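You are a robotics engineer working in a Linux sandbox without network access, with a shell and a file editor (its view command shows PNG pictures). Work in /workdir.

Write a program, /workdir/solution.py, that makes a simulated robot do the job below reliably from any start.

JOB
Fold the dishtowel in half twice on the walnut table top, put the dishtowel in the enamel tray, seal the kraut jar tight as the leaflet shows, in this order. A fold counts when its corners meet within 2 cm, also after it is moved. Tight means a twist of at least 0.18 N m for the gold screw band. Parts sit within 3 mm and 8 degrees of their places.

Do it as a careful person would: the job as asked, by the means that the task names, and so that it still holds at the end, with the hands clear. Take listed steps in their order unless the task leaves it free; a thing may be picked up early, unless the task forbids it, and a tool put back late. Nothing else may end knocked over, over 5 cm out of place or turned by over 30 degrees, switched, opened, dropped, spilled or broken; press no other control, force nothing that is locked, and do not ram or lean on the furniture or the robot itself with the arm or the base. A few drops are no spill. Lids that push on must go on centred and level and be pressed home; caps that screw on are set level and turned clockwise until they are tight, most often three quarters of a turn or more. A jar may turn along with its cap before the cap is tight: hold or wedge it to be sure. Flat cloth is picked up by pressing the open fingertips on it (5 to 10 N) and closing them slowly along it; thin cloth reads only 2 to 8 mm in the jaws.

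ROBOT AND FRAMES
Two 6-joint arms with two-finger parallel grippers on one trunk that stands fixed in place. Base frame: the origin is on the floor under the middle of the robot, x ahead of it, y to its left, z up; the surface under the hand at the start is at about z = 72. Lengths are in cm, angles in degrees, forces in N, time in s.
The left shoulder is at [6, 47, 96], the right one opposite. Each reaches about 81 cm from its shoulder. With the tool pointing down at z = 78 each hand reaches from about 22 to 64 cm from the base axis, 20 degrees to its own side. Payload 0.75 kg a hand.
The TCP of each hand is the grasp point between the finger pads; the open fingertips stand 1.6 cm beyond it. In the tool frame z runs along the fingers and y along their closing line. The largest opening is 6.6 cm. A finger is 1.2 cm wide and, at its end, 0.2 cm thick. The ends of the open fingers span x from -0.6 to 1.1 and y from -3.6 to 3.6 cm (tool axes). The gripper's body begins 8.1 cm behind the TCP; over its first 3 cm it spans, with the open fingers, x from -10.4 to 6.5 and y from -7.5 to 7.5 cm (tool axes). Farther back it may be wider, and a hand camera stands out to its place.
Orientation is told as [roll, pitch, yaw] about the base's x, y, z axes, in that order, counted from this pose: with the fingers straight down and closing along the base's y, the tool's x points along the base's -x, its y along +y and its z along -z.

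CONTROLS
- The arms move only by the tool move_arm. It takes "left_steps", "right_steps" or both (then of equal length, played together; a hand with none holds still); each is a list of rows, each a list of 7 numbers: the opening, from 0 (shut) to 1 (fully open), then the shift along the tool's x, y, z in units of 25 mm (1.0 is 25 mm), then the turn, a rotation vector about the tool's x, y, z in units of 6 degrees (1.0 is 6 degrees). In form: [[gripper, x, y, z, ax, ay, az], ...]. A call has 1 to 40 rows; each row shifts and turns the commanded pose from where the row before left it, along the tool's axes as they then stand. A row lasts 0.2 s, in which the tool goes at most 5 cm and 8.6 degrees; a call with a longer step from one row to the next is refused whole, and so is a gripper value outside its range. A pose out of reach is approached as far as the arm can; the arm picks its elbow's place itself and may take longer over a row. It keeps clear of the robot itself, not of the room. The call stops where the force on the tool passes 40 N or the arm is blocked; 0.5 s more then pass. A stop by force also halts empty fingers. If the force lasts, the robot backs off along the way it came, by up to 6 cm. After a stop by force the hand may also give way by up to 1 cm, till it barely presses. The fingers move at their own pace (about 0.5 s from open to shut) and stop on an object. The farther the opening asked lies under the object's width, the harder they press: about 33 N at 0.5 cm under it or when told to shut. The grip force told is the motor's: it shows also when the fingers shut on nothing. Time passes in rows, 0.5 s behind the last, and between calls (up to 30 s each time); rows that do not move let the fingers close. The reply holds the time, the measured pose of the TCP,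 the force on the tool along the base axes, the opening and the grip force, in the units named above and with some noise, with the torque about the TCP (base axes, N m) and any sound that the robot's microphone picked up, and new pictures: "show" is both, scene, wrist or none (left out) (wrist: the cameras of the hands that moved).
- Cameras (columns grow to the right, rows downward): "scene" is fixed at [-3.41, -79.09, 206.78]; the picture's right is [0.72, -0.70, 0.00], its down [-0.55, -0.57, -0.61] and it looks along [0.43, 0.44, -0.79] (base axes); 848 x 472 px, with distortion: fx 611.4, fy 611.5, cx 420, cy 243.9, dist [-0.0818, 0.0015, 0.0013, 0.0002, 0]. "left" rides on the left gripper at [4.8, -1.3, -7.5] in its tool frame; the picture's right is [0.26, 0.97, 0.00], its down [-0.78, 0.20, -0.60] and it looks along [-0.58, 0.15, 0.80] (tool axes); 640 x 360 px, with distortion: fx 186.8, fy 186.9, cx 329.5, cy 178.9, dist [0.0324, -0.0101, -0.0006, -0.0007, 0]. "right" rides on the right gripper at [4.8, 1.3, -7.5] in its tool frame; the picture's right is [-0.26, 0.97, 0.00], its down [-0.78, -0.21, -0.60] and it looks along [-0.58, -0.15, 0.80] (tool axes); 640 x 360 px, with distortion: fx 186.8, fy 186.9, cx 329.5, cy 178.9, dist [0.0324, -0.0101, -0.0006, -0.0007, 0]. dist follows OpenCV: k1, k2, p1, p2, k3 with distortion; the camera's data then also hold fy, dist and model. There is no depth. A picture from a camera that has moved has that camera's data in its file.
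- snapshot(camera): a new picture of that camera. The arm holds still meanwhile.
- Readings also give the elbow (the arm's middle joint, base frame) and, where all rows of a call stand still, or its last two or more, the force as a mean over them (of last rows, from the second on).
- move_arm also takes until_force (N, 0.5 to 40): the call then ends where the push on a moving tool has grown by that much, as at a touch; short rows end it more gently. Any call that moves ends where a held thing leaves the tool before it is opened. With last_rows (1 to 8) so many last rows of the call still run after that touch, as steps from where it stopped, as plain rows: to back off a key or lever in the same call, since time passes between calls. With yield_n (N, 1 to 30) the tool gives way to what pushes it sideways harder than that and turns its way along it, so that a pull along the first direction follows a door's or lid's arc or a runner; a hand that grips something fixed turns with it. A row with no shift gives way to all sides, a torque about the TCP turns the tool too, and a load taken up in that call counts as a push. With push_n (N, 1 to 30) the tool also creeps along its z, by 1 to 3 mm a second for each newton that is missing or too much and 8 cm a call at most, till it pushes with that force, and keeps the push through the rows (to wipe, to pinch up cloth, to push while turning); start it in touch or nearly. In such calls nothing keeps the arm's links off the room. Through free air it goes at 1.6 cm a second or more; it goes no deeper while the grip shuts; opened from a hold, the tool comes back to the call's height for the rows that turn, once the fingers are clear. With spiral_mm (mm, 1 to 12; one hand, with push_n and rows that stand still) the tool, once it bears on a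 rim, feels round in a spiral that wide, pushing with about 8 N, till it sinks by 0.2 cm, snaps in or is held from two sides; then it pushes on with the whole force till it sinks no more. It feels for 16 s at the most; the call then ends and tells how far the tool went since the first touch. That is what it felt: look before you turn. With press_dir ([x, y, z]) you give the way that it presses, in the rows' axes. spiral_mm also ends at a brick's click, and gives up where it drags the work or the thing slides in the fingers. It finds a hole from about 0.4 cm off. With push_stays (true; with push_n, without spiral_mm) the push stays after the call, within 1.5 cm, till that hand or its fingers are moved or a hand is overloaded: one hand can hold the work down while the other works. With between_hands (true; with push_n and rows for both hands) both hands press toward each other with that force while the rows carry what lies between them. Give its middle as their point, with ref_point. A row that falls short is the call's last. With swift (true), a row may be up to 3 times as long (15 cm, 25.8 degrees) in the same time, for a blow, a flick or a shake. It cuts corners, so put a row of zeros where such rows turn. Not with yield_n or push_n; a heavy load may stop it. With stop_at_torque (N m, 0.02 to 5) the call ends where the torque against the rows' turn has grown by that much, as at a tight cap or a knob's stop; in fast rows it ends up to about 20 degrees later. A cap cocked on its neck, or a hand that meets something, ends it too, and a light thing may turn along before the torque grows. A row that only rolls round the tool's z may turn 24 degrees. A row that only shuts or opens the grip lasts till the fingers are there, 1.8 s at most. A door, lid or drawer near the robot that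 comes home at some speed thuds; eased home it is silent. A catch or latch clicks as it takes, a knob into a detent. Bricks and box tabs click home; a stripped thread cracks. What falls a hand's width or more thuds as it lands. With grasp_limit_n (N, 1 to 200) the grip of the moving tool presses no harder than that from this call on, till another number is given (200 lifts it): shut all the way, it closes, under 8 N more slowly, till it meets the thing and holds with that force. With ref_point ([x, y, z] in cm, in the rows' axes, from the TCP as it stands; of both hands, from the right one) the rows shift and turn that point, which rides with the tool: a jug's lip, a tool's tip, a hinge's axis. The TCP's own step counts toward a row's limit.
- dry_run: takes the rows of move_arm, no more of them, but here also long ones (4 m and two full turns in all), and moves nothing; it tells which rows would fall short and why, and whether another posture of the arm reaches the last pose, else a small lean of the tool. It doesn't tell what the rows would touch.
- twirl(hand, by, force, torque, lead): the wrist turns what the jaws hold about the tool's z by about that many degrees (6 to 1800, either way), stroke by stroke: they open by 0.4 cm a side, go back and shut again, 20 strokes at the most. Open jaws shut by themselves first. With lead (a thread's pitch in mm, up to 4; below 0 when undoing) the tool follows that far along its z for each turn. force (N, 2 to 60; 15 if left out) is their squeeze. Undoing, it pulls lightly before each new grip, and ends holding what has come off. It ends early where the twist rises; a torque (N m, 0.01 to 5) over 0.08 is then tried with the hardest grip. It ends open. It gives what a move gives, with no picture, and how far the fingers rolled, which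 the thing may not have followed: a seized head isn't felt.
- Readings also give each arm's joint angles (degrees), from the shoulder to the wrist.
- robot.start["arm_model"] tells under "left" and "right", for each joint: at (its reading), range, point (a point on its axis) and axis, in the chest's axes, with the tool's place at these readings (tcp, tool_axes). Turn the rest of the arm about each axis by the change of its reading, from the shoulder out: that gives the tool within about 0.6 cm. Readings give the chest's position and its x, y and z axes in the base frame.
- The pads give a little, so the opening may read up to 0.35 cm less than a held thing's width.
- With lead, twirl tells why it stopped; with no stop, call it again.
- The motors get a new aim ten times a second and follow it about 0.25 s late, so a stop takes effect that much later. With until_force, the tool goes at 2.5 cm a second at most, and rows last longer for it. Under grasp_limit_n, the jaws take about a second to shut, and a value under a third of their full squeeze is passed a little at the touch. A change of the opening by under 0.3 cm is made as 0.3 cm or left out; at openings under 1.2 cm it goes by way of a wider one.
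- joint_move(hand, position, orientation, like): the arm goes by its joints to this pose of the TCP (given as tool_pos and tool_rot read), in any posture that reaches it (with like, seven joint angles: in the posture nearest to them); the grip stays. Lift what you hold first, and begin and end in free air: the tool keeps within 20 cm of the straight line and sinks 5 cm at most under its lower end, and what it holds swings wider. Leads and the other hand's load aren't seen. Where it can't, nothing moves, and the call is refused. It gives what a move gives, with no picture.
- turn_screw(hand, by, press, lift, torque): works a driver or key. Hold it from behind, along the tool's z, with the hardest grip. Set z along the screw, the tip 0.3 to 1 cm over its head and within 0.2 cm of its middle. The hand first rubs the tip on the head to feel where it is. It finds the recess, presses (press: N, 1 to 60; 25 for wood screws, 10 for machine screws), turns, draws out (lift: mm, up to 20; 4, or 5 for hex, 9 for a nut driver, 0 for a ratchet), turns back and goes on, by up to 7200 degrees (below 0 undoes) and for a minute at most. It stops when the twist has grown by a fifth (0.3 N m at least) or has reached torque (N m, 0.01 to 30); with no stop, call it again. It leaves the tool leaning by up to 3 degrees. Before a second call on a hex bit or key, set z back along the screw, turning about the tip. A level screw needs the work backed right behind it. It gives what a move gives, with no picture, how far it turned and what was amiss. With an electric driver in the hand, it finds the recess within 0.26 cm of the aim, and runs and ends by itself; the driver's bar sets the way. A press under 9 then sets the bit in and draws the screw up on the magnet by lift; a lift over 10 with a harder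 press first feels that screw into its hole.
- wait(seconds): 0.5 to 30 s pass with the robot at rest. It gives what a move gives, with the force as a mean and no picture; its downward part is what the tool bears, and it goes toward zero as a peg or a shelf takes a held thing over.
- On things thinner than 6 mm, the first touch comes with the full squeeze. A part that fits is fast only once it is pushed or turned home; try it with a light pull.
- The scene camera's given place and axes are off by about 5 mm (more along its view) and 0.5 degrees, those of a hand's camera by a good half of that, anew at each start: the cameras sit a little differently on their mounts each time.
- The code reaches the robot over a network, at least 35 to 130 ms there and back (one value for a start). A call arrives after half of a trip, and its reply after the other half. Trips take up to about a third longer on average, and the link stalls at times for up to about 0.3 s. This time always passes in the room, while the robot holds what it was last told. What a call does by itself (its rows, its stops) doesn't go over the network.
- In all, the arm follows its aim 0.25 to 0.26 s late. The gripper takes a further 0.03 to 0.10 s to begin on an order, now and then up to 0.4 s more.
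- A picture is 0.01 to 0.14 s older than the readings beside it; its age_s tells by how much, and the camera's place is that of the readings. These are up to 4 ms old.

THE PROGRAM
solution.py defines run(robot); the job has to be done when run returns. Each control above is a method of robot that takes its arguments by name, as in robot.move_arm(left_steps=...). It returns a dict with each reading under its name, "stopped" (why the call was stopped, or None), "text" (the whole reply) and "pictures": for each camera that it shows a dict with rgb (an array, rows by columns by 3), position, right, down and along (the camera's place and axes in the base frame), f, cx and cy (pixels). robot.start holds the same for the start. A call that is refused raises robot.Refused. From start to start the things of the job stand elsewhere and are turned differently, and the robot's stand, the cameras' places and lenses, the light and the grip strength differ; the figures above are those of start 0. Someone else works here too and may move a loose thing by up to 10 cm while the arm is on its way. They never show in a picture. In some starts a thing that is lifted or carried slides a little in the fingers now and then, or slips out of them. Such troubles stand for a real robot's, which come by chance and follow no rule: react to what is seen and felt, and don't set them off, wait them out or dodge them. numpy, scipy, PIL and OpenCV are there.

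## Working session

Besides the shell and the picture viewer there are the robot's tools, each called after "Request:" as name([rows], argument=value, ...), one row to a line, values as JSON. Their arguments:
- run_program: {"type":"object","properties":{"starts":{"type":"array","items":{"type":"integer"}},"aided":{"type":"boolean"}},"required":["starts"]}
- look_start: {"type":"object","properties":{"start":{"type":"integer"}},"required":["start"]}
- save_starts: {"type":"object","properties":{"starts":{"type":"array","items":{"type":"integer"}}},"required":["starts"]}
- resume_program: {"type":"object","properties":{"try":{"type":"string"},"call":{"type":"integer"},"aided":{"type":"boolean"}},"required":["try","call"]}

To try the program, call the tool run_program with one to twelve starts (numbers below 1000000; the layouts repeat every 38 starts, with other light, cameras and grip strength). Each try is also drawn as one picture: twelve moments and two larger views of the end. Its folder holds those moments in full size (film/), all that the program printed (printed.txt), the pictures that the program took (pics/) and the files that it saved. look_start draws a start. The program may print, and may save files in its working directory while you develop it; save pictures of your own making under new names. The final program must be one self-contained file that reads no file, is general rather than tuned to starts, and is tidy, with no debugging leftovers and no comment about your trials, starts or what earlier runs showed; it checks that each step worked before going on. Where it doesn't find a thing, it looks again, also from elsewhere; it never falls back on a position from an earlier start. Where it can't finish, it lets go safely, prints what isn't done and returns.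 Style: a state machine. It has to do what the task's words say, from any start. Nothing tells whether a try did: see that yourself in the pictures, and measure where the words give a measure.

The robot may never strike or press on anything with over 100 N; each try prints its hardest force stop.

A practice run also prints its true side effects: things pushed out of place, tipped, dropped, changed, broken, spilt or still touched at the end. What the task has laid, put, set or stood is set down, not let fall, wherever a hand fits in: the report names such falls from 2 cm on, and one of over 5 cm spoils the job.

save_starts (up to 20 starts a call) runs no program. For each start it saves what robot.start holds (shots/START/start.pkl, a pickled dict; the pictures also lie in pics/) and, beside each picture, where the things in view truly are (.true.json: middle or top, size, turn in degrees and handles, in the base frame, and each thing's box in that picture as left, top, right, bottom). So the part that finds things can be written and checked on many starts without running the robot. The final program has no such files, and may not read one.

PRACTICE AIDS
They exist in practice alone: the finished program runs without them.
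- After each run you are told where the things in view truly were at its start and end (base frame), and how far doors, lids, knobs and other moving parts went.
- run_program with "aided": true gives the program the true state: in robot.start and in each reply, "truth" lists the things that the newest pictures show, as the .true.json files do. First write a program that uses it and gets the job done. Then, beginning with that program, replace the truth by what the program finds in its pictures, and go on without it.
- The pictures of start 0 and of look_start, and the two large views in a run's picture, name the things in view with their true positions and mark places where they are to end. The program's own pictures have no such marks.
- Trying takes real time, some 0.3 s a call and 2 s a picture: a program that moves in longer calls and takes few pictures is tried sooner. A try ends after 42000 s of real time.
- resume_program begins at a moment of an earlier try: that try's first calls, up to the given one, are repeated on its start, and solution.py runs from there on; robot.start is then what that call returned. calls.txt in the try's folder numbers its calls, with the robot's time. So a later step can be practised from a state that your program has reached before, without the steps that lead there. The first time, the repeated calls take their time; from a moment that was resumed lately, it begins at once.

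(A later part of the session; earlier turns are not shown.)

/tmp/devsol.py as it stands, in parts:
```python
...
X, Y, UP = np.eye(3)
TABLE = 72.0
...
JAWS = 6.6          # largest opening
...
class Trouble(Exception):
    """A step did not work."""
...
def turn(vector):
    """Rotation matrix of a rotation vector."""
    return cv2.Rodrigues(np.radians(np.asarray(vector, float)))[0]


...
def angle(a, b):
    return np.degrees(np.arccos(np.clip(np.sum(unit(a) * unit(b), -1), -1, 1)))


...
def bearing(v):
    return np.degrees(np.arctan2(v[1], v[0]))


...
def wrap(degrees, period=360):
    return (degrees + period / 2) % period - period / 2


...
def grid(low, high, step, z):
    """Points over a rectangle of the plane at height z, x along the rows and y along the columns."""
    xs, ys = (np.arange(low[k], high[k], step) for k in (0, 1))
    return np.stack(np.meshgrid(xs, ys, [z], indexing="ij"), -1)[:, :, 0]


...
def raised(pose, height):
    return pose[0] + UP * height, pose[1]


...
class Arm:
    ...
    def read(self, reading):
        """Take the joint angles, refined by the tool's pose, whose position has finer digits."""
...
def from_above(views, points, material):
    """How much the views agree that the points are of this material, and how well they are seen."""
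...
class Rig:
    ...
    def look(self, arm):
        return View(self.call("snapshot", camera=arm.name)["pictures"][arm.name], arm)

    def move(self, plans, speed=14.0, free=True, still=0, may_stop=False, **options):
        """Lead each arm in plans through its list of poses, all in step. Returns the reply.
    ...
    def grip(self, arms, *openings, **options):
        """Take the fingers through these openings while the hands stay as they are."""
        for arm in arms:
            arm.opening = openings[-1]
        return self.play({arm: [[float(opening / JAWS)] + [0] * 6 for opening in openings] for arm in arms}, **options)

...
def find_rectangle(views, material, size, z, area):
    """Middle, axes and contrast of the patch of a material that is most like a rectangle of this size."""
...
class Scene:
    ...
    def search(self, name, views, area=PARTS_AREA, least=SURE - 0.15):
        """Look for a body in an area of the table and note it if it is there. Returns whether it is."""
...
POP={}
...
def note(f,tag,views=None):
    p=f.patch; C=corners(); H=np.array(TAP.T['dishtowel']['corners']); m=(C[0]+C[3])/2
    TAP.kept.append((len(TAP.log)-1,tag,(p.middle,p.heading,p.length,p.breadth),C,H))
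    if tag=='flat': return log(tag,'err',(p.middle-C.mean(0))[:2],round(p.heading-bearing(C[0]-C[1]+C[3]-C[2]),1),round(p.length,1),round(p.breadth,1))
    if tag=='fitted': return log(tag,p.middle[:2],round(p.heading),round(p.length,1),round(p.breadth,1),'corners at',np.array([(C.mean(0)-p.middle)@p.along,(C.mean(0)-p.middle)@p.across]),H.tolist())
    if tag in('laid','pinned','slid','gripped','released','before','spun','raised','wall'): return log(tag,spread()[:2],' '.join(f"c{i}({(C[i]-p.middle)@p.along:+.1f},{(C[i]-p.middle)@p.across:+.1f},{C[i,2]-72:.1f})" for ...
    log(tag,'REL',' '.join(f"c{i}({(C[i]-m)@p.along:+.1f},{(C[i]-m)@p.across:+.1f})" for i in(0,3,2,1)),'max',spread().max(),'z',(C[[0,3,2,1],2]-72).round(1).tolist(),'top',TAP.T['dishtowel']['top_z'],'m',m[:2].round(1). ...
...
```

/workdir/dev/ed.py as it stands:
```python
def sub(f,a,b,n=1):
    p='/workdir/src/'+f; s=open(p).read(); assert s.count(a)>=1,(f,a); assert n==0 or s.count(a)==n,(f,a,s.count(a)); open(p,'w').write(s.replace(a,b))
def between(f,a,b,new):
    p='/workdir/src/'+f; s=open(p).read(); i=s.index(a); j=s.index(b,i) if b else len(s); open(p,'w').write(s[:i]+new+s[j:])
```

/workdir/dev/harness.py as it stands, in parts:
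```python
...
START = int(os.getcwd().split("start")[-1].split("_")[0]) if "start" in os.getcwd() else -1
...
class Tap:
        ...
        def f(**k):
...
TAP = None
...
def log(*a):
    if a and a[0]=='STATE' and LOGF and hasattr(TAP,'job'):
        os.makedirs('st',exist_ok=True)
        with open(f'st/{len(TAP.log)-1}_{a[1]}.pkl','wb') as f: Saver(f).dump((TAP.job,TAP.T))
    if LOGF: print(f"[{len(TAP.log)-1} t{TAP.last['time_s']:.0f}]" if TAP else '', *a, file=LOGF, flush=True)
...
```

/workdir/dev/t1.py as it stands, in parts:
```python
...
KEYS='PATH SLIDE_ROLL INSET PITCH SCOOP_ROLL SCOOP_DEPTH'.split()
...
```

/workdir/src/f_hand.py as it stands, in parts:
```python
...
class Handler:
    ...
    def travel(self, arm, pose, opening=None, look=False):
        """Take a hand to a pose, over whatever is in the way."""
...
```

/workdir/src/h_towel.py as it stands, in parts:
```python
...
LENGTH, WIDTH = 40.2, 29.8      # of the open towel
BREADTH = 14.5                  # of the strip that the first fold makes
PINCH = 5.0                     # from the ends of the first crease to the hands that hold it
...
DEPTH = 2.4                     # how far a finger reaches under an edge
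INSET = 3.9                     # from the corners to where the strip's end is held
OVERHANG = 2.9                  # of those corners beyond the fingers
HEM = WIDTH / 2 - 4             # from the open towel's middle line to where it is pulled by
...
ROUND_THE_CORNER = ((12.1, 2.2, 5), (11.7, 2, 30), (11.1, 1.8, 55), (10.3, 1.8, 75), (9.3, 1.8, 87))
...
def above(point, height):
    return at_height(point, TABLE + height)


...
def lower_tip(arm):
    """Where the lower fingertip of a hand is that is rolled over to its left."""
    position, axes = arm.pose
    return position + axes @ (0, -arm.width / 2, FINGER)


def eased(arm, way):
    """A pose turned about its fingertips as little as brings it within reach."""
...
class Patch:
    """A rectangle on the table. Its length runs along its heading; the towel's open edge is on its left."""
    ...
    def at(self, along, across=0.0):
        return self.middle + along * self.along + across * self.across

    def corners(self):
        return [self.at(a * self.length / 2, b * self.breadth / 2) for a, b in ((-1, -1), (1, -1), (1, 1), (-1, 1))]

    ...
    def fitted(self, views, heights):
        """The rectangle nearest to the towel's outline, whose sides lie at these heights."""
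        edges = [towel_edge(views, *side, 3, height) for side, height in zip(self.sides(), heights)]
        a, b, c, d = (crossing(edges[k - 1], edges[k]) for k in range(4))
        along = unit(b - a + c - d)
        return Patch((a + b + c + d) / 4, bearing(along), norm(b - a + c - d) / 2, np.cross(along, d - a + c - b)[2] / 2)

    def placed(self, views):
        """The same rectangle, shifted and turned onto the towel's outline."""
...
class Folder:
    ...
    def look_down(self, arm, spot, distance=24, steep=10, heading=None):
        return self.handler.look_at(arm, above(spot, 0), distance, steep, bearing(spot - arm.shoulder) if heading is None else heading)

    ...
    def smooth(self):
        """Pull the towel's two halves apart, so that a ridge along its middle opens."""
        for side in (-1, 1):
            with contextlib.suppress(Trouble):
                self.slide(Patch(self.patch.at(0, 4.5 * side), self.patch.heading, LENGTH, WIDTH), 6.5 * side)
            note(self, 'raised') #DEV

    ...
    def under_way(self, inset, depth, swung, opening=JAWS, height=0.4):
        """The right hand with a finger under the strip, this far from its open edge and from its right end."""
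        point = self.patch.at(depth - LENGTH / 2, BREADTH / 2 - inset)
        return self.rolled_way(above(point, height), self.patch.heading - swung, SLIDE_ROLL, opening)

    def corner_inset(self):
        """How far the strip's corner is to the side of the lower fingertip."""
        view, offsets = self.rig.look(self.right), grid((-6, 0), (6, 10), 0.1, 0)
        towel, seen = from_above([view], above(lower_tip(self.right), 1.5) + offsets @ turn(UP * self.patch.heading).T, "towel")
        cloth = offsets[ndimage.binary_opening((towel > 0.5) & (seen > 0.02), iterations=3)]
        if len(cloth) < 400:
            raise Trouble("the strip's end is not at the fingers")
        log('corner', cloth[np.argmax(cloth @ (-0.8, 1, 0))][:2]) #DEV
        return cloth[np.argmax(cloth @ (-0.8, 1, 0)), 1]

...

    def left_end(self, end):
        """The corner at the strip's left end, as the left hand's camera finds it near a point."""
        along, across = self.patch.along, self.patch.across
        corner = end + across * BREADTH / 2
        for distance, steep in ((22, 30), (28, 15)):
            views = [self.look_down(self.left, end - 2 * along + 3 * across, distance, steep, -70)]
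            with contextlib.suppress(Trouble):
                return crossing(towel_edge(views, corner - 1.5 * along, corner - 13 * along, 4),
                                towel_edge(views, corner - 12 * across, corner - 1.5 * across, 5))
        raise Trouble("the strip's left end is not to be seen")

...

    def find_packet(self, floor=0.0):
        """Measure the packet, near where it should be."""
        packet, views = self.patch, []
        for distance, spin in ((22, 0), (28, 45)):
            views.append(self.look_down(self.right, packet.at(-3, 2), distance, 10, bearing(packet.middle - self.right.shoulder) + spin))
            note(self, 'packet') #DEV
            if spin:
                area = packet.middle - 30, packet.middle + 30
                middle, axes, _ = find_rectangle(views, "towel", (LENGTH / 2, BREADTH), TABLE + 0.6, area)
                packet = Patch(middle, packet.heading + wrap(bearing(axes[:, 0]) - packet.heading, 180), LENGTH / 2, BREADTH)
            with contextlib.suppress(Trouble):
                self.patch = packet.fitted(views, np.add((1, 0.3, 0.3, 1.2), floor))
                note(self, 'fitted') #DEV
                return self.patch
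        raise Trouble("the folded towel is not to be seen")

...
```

```bash
cd /workdir && cat > /tmp/b.py <<'E'
import sys,glob,re,numpy as np
rows=[]
for run in sys.argv[1:]:
  for d in sorted(glob.glob('/workdir/runs/%s_start*'%run),key=lambda d:int(d.split('start')[1].split('_')[0])):
    try: T=open(d+'/log.txt').read()
    except Exception: continue
    def g(tag): return [x for x in re.findall(r'\] '+tag+r' (.*)',T) if tag not in('packet','gripped','laid','over') or 'c0' in x]
    def fl(s): c=np.array(re.findall(r'\(([-+\d.]+),([-+\d.]+)',s),float); return (c[2]+c[3])/2
    if not g('taken') or len(g('packet'))<2: continue
    p=g('packet'); w=float(g('taken')[-1].split()[-1])
    rows.append((w,f"{run}_{d.split('start')[1]} w{w} top{re.search(r'top (\S+)',p[-2])[1]} tray {g('tray')[-1]} take {(fl(g('taken')[-1])-fl(p[-2])).round(1)} hang {(fl(g('hanging')[-1])-fl(g('taken')[-1])).round(1)} end {(fl(p[-1])-fl(g('hanging')[-1])).round(1)} -> {re.search(r'max (\S+)',p[-1])[1]}"))
for w,r in sorted(rows): print(r)
E
python3 /tmp/b.py 043 045 047 051 | tr -s ' '
```

```text
045_8 w0.27 top74.4 tray 96 32 3 48 take [0. 0.1] hang [-0.1 0. ] end [ 0.2 -0. ] -> 0.9
051_32 w0.29 top75.8 tray 136 31 -27 42 take [0. 0.] hang [0.2 0.4] end [-0.2 -0.6] -> 2.9
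043_3 w0.3 top75.5 tray 84 31 3 48 take [ 0.1 -0.1] hang [-0.6 0. ] end [-0.2 0.4] -> 0.9
047_70 w0.3 top73.8 tray 136 33 -34 56 take [0.1 0.1] hang [0.2 0.1] end [-0.2 -0.2] -> 1.9
047_24 w0.31 top75.1 tray 144 31 -56 56 take [0.1 0. ] hang [-0.8 0.2] end [0.4 0.1] -> 1.4
047_49 w0.31 top74.3 tray 116 31 1 48 take [0.1 0. ] hang [-0.2 0.1] end [0.1 0.1] -> 1.1
047_68 w0.31 top75.9 tray 72 31 3 48 take [ 0. -0.] hang [-0.2 0.1] end [-0.2 0.1] -> 1.1
051_24 w0.31 top75.5 tray 144 28 -46 42 take [-0.1 0.1] hang [ 0. -0.1] end [0.2 0.1] -> 1.6
043_5 w0.32 top74.3 tray 86 32 -2 48 take [0. 0.] hang [-0.4 0.1] end [-0.1 -0. ] -> 1.5
045_20 w0.32 top74.8 tray 74 32 15 48 take [0.1 0. ] hang [-0.1 0.2] end [-0. 0.] -> 1.3
045_5 w0.32 top74.6 tray 86 32 -2 48 take [0. 0.] hang [-0.4 0.1] end [-0.1 -0.1] -> 1.4
047_107 w0.32 top75.9 tray 140 30 -47 56 take [0. 0.1] hang [-0.2 0.4] end [-0.3 -0.2] -> 1.5
051_69 w0.32 top73.9 tray 140 31 -43 53 take [0. 0.] hang [-0.2 -0.1] end [ 0. -0.2] -> 1.6
043_2 w0.33 top74.4 tray 106 31 3 48 take [0. 0.1] hang [-0.4 0. ] end [0.2 0. ] -> 1.2
045_29 w0.33 top74.3 tray 148 30 -44 48 take [0. 0.] hang [-0.3 -0.1] end [0.4 0.2] -> 1.6
045_6 w0.33 top74.6 tray 100 32 6 48 take [ 0.1 -0.1] hang [-0.4 0.2] end [ 0.1 -0.1] -> 1.2
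045_9 w0.33 top74.7 tray 110 32 3 48 take [ 0. -0.1] hang [-0.4 0.2] end [ 0.2 -0.2] -> 1.3
047_30 w0.33 top75.1 tray 72 32 2 48 take [-0.1 -0. ] hang [-0.3 0.2] end [-0.1 0. ] -> 1.2
047_89 w0.33 top75.4 tray 80 31 1 48 take [ 0. -0.] hang [-0.2 0.1] end [-0.1 0.1] -> 1.2
045_0 w0.34 top75.5 tray 136 31 -16 42 take [-0. 0.] hang [-0. 0.2] end [0.2 0. ] -> 1.2
047_32 w0.35 top74.9 tray 136 33 -32 53 take [ 0.3 -0. ] hang [-0.5 0.2] end [ 0.2 -0.2] -> 1.5
047_51 w0.35 top74.4 tray 80 31 0 48 take [-0. -0.] hang [-0.4 0. ] end [-0. 0.] -> 1.3
043_18 w0.37 top74.3 tray 140 31 -32 48 take [0. 0.] hang [-0.2 0. ] end [ 0.2 -0.2] -> 1.2
045_22 w0.37 top72.2 tray 78 32 0 48 take [0. 0.3] hang [0. 0.] end [ 0. -0.3] -> 50.8
043_4 w0.38 top74.6 tray 90 32 1 48 take [ 0. -0.] hang [-0.3 0.1] end [ 0.1 -0. ] -> 1.2
051_36 w0.38 top75.7 tray 92 31 7 48 take [-0. -0.] hang [-0.2 0.1] end [0. 0.2] -> 1.6
051_49 w0.39 top74.2 tray 116 31 0 48 take [0. 0.] hang [-0.2 0.1] end [ 0. -0.1] -> 1.1
045_3 w0.4 top74.4 tray 84 32 1 48 take [0.1 0. ] hang [-0.8 0.2] end [-0. 0.] -> 1.3
047_69 w0.4 top74.5 tray 140 31 -46 56 take [-0.1 0. ] hang [-0.8 -0.4] end [0.3 0.4] -> 1.3
043_22 w0.41 top74.5 tray 78 31 2 48 take [0.2 0. ] hang [-0.2 0. ] end [-1.8 -1.8] -> 2.1
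051_71 w0.41 top75.3 tray 138 30 -30 42 take [0. 0.1] hang [0.1 0.2] end [-0.3 -0.4] -> 1.3
043_8 w0.42 top74.1 tray 96 32 5 48 take [0. 0.] hang [-0.4 0. ] end [-0.2 -0.2] -> 1.2
043_0 w0.43 top76.0 tray 136 32 -20 42 take [-0.1 0. ] hang [-0.2 0.2] end [-0.7 -0.8] -> 1.1
045_14 w0.43 top75.3 tray 134 31 -32 48 take [-0.1 -0.2] hang [-0.5 0.4] end [ 0.6 -0.2] -> 1.8
043_9 w0.44 top74.6 tray 110 31 -1 48 take [-0.1 0.1] hang [-0.2 0.2] end [0. 0.1] -> 1.8
051_11 w0.48 top74.6 tray 116 31 -1 48 take [ 0.1 -0. ] hang [-0.5 0.6] end [-0.4 0.8] -> 2.5
051_12 w0.49 top75.7 tray 130 31 -44 56 take [0. 0.] hang [0.5 0.2] end [-0.4 -0.2] -> 1.2
045_34 w0.51 top75.6 tray 144 30 -41 48 take [0. 0.] hang [-0.2 0.4] end [-0. -0.1] -> 0.9
043_10 w0.7 top74.0 tray 114 31 -3 48 take [0. 0.] hang [-0.2 0.2] end [-0.1 0. ] -> 1.4
045_4 w0.7 top74.4 tray 90 32 1 48 take [-0. -0.] hang [-0.2 0.4] end [ 0.1 -0.1] -> 1.9
051_70 w0.7 top75.6 tray 136 31 -32 48 take [0.1 0. ] hang [-0.3 0.6] end [ 0. -0.3] -> 1.9
051_107 w0.76 top74.3 tray 140 30 -42 53 take [0.1 0. ] hang [-0.5 0.2] end [ 0.2 -0.2] -> 1.8
051_30 w0.85 top76.2 tray 72 31 3 48 take [-0.1 0.1] hang [-0.2 0.1] end [0.3 0. ] -> 1.8
```

```bash
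cd /workdir && cp -r src bak_051 && cat > /tmp/e.py <<'E'
exec(open('/workdir/dev/ed.py').read())
between('h_towel.py','    def corner_inset(self):','    def left_end(self, end):','''    def corner(self):
        """How far the strip's corner is from the lower fingertip, along the strip and across it."""
        view, offsets = self.rig.look(self.right), grid((-6, 0), (6, 10), 0.1, 0)
        towel, seen = from_above([view], above(lower_tip(self.right), 1.5) + offsets @ turn(UP * self.patch.heading).T, "towel")
        cloth = offsets[ndimage.binary_opening((towel > 0.5) & (seen > 0.02), iterations=3)]
        log('corner', len(cloth) and cloth[np.argmax(cloth @ (-0.8, 1, 0))][:2]); note_tip(self) #DEV
        return cloth[np.argmax(cloth @ (-0.8, 1, 0)), :2] if len(cloth) > 400 else (6, 10)

    def get_under(self):
        """Open the right hand on the first crease so that one finger stays under it."""
        self.rig.move({self.right: [self.under_way(13.3, PINCH - 0.35, 0, 0)]}, speed=8, free=False)
        self.rig.move({self.right: [self.under_way(13.3, PINCH - 0.35, 0)]}, speed=3, free=False, still=2, may_stop=True)
        log('roll', round(angle(self.right.goal[1][:, 2], -UP))) #DEV

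    def get_under_again(self):
        """Look where the strip has got to, and slide a finger under its crease."""
        views = [self.look_down(self.right, self.patch.at(-8), 28)]
        strip = self.outline(views, LENGTH + 1).placed(views)
        self.patch = Patch(strip.at(-0.5, 0.3), strip.heading, LENGTH, BREADTH)
        note(self, 'raised') #DEV
        self.handler.travel(self.right, self.under_way(17, PINCH, 0, height=3)[:2], JAWS)
        self.rig.move({self.right: [self.under_way(inset, PINCH, 0, height=0.3) for inset in (17, 13)]}, speed=4, free=False, may_stop=True)

    def slide_to_corner(self):
        """Work the finger that is under the crease round to the strip's end, and on until both layers lie well on it.

        Returns the finger's inset and depth, and the corner's place.
        """
        rig, arm, inset, depth = self.rig, self.right, INSET, DEPTH
        rig.move({arm: [self.under_way(*ROUND_THE_CORNER[0])]}, speed=5, free=False)
        rig.move({arm: [self.under_way(*step) for step in ROUND_THE_CORNER[1:]]}, speed=7, free=False)
        rig.move({arm: [self.under_way(inset + 1, 1.8, 90), self.under_way(inset, depth, 90)]}, speed=5, free=False, still=1)
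        for attempt in range(4):
            along, across = self.corner()
            along += 5 * (START in FORCE and not hasattr(self, 'forced')); self.forced = 1 #DEV
            if along > 0.6:
                rig.move({arm: [self.under_way(inset, -1.5, 90)]}, speed=4, free=False, may_stop=True)
                raise Trouble("the strip's end has been dragged away")
            if attempt == 3 or (along < -1.05 and across < OVERHANG + 0.7):
                return inset, depth, lower_tip(arm) + self.patch.across * (across - 0.2)
            inset, depth, before = max(inset - across + OVERHANG, 0), depth + max(along + 1.6, 0), depth
            rig.move({arm: [self.under_way(inset + ZIG, (before + depth) / 2, 90)] * bool(ZIG) + [self.under_way(inset, depth, 90)]}, speed=4, free=False, still=1)

    def take_end(self):
        rig, left, right = self.rig, self.left, self.right
        inset, depth, corner = self.slide_to_corner()
        note(self, 'slid') #DEV
        rig.move({right: [self.under_way(inset, depth, 90, JAWS * share) for share in (0.66, 0.33, 0)]},
                 speed=3, free=False, still=3, may_stop=True)
        if rig.stopped:
            rig.grip([right], 0, 0)
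        if right.width < 0.15:
            raise Trouble("the strip's end is not in the fingers")
        self.inset = (corner - lower_tip(right)) @ self.patch.across
        rig.grip([left], 1.5, 3)
        rig.move({left: [raised(left.goal, 1.5), eased(left, raised(left.goal, 4)), eased(left, (*raised(left.goal, 8), JAWS))]}, speed=10)
        note(self, 'gripped'); note_tip(self) #DEV

''')
sub('h_towel.py','''    def find_packet(self, floor=0.0):''','''    def outline(self, views, length):
        """The likeliest place of the folded towel, near where it was."""
        was = self.patch
        middle, axes, _ = find_rectangle(views, "towel", (length, BREADTH), TABLE + 0.6, (was.middle - 30, was.middle + 30))
        return Patch(middle, was.heading + wrap(bearing(axes[:, 0]) - was.heading, 180), length, BREADTH)

    def find_packet(self, floor=0.0):''')
sub('h_towel.py','''            if spin:
                area = packet.middle - 30, packet.middle + 30
                middle, axes, _ = find_rectangle(views, "towel", (LENGTH / 2, BREADTH), TABLE + 0.6, area)
                packet = Patch(middle, packet.heading + wrap(bearing(axes[:, 0]) - packet.heading, 180), LENGTH / 2, BREADTH)
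            with contextlib.suppress(Trouble):
                self.patch = packet.fitted(views, np.add((1, 0.3, 0.3, 1.2), floor))''','''            with contextlib.suppress(Trouble):
                self.patch = (self.outline(views, LENGTH / 2) if spin else packet).fitted(views, np.add((1, 0.3, 0.3, 1.2), floor))''')
sub('h_towel.py','OVERHANG = 2.9 ','OVERHANG = 3.1 ')
E
python3 /tmp/e.py; cat dev/ed.py; cat mk.sh; cat >> dev/harness.py <<'E'
ZIG=0; FORCE=[]
def note_tip(f):
    if 'dishtowel' not in TAP.T: return
    C=corners(); t=lower_tip(f.right); p=f.patch
    log('tip',' '.join(f"c{i}({(C[i]-t)@p.along:+.1f},{(C[i]-t)@p.across:+.1f},{C[i,2]-72:.1f})" for i in(2,1)),'at',round((t-p.middle)@p.along,1),round((t-p.middle)@p.across,1))
E
cat > dev/p6.py <<'E'
MODES={'cloth':list(range(1000))}; FRESH=[]; LOOK=[]; KEYS=['ZIG']; POP={}; FORCE=[6,9]
PLAN={32:[0],107:[0],30:[0],5:[0],70:[-1.3],69:[-1.3],14:[-1.3],12:[-1.3],17:[1.5],8:[1.5],51:[1.5],9:[1.5]}
def moved(f): pass
E
./mk.sh z2 p6 && sed -n 1,40p dev/mockj.py | cut -c1-200
```

```text
def sub(f,a,b,n=1):
    p='/workdir/src/'+f; s=open(p).read(); assert s.count(a)>=1,(f,a); assert n==0 or s.count(a)==n,(f,a,s.count(a)); open(p,'w').write(s.replace(a,b))
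def between(f,a,b,new):
    p='/workdir/src/'+f; s=open(p).read(); i=s.index(a); j=s.index(b,i) if b else len(s); open(p,'w').write(s[:i]+new+s[j:])
#!/bin/sh
# usage: mk.sh DEVFILE...
cd /workdir; (cat src/[a-y]_*.py; cat dev/harness.py; for f in "$@"; do cat dev/$f.py; done) > solution.py; python -c "import solution"
import sys; argv=sys.argv[:]; sys.argv=sys.argv[:1]
from mock import *
real=Fake.move_arm
def move_arm(s,show=None,**k):
    L=s.arms[0]; cloth=not s.hold and 'left_steps' in k and k['left_steps'][-1][0]<.002
    if cloth:
        b=S.TAP.rig.left; tip=b.goal[0]+b.goal[1][:,2]; cloth=min(x.distance(tip) for x in s.bodies.values())>1 or S.TAP.job.sealer.centring
    if cloth: k['left_steps']=[[.045]+r[1:] for r in k['left_steps']]
    r=real(s,show,**k)
    if s.bodies["band"].foot[2]>80 and not s.hold: s.bodies["band"]=Body("band",at_height(s.bodies["band"].foot,82.6))
    if 'stop_at_torque' in k and S.TAP.job.sealer.turned>480: r['stopped']='torque'
    if 'left_steps' in k and len(S.TAP.job.sealer.stack)==8 and S.TAP.rig.left.push[2]<-9: r['heard']='snap'
    return r
Fake.move_arm=move_arm; Sealer.centring=False
S.moved=lambda f:None; S.note=lambda f,tag,v=None:S.log(tag); S.true_left=lambda f,c,h:c
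Folder.check_pinch=lambda s,v:None; S.towel_edge=lambda v,a,b,*k,**kw:(level(a),unit(level(b-a)))
Patch.fitted=Patch.placed=lambda s,*a:s; Folder.corner_inset=lambda s:3.2
def find(f,v): C=S.corners(); f.patch=Patch(C.mean(0),bearing(C[0]-C[1]+C[3]-C[2]),LENGTH,WIDTH)
Folder.leans_on=lambda s,b,v:S.START in PROP; PROP=eval(os.environ.get("PROP","[31]")); Folder.find=find; S.print=lambda *a,**k:print(*a,**k) if k else None
S.MODES={argv[2]:range(999)} if len(argv)>2 else {}; S.PLAN=S.PLAN if os.environ.get("PLAN") else {}
def cached(job):
    sc=S.cached_calibration(job.rig)[0]; job.scene.boxes=sc.boxes; F.scene=job.scene; job.scene.near_edge=F.T[NAMES['table']]['top'][0]-34.5; return job.find_parts
Job.survey=cached
_pinch=Folder.pinch
def pinch(f):
    _pinch(f)
    if os.environ.get('FAIL') and not hasattr(f,'failed'): f.failed=1; raise S.Trouble('provoked')
Folder.pinch=pinch
_slide=Folder.slide
def slide(f,*a):
    try: _slide(f,*a)
    except S.Trouble as e: S.log('TROUBLE slide',a[1],e); raise
Folder.slide=slide
for n in eval(argv[1]):
    F=setup(n%38); S.START=n; S.LOGF=open(f'/tmp/mock{n}.txt','w'); S.TAP=S.Tap(F); t=time.time()
    try: S.experiment(S.TAP); o='ok' if len(S.TAP.job.undone)<=(S.MODE=='cloth') else 'UNDONE'
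    except Exception as e: S.log(traceback.format_exc()); o=repr(e)
    S.LOGF.close(); L=open(f'/tmp/mock{n}.txt').read(); g=lambda k:[l.split(k,1)[1].strip()[:60] for l in L.split('\n') if '] '+k in l]
    print(n,o,'t%.0f calls %d pics %d cpu %.0f'%(F.t,len(S.TAP.log),F.pics,time.time()-t),'jar',F.bodies['jar'].foot[:2].round(),'bad',len(F.bad),F.bad[0] if F.bad else '','picks',L.count('at grasp'),
```

```bash
cd /workdir && sed -i 's/FORCE=\[6,9\]/FORCE=[5,9]/' dev/p6.py && sed -i 's/Folder.corner_inset=lambda s:3.2/Folder.corner=lambda s:(-1.3,3.2) if s.__dict__.setdefault("seen",[]).append(1) or len(s.seen)>1 else (-.6,4.4); Folder.outline=lambda s,v,l:s.patch/' dev/mockj.py && ./mk.sh z2 p6 && cd dev && OMP_NUM_THREADS=1 PLAN=1 timeout 500 python3 mockj.py "[5,9,32,14,17,20]" cloth 2>&1 | cut -c1-250
```

```text
5 ok t135 calls 55 pics 13 cpu 5 jar [53. 33.] bad 0  picks 0 | [0. 0.] [0, 0] [35.5  -6.28] 82 2.5 8 | 86 32 0 48 {"take_end the strip's end has been dragged away"}
9 ok t156 calls 69 pics 18 cpu 10 jar [59. 26.] bad 0  picks 1 bung 0.1 | [0. 0.] [0, 0] [34.   -5.17] 90 3.8 8 | 110 32 0 48 {"take_end the strip's end has been dragged away"}
32 ok t143 calls 64 pics 17 cpu 5 jar [60. 20.] bad 0  picks 1 bung 0.2 | [-2.  0.] [0, 0] [ 34.   -12.18] 90 3.6 5 | 135 31 -30 48 
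14 ok t110 calls 47 pics 12 cpu 4 jar [50. 29.] bad 0  picks 0 | [0. 0.] [0, 0] [34.  -4.6] 90 3.8 8 | 133 31 -30 48 
17 ok t114 calls 47 pics 12 cpu 4 jar [57. 26.] bad 0  picks 0 | [0. 0.] [0, 0] [32.5 -2. ] 90 2.3 20 | 90 32 0 48 
20 ok t113 calls 47 pics 12 cpu 4 jar [59. 31.] bad 0  picks 0 | [0. 0.] [0, 0] [32.5   7.82] 90 2.3 41 | 74 32 20 48 
```

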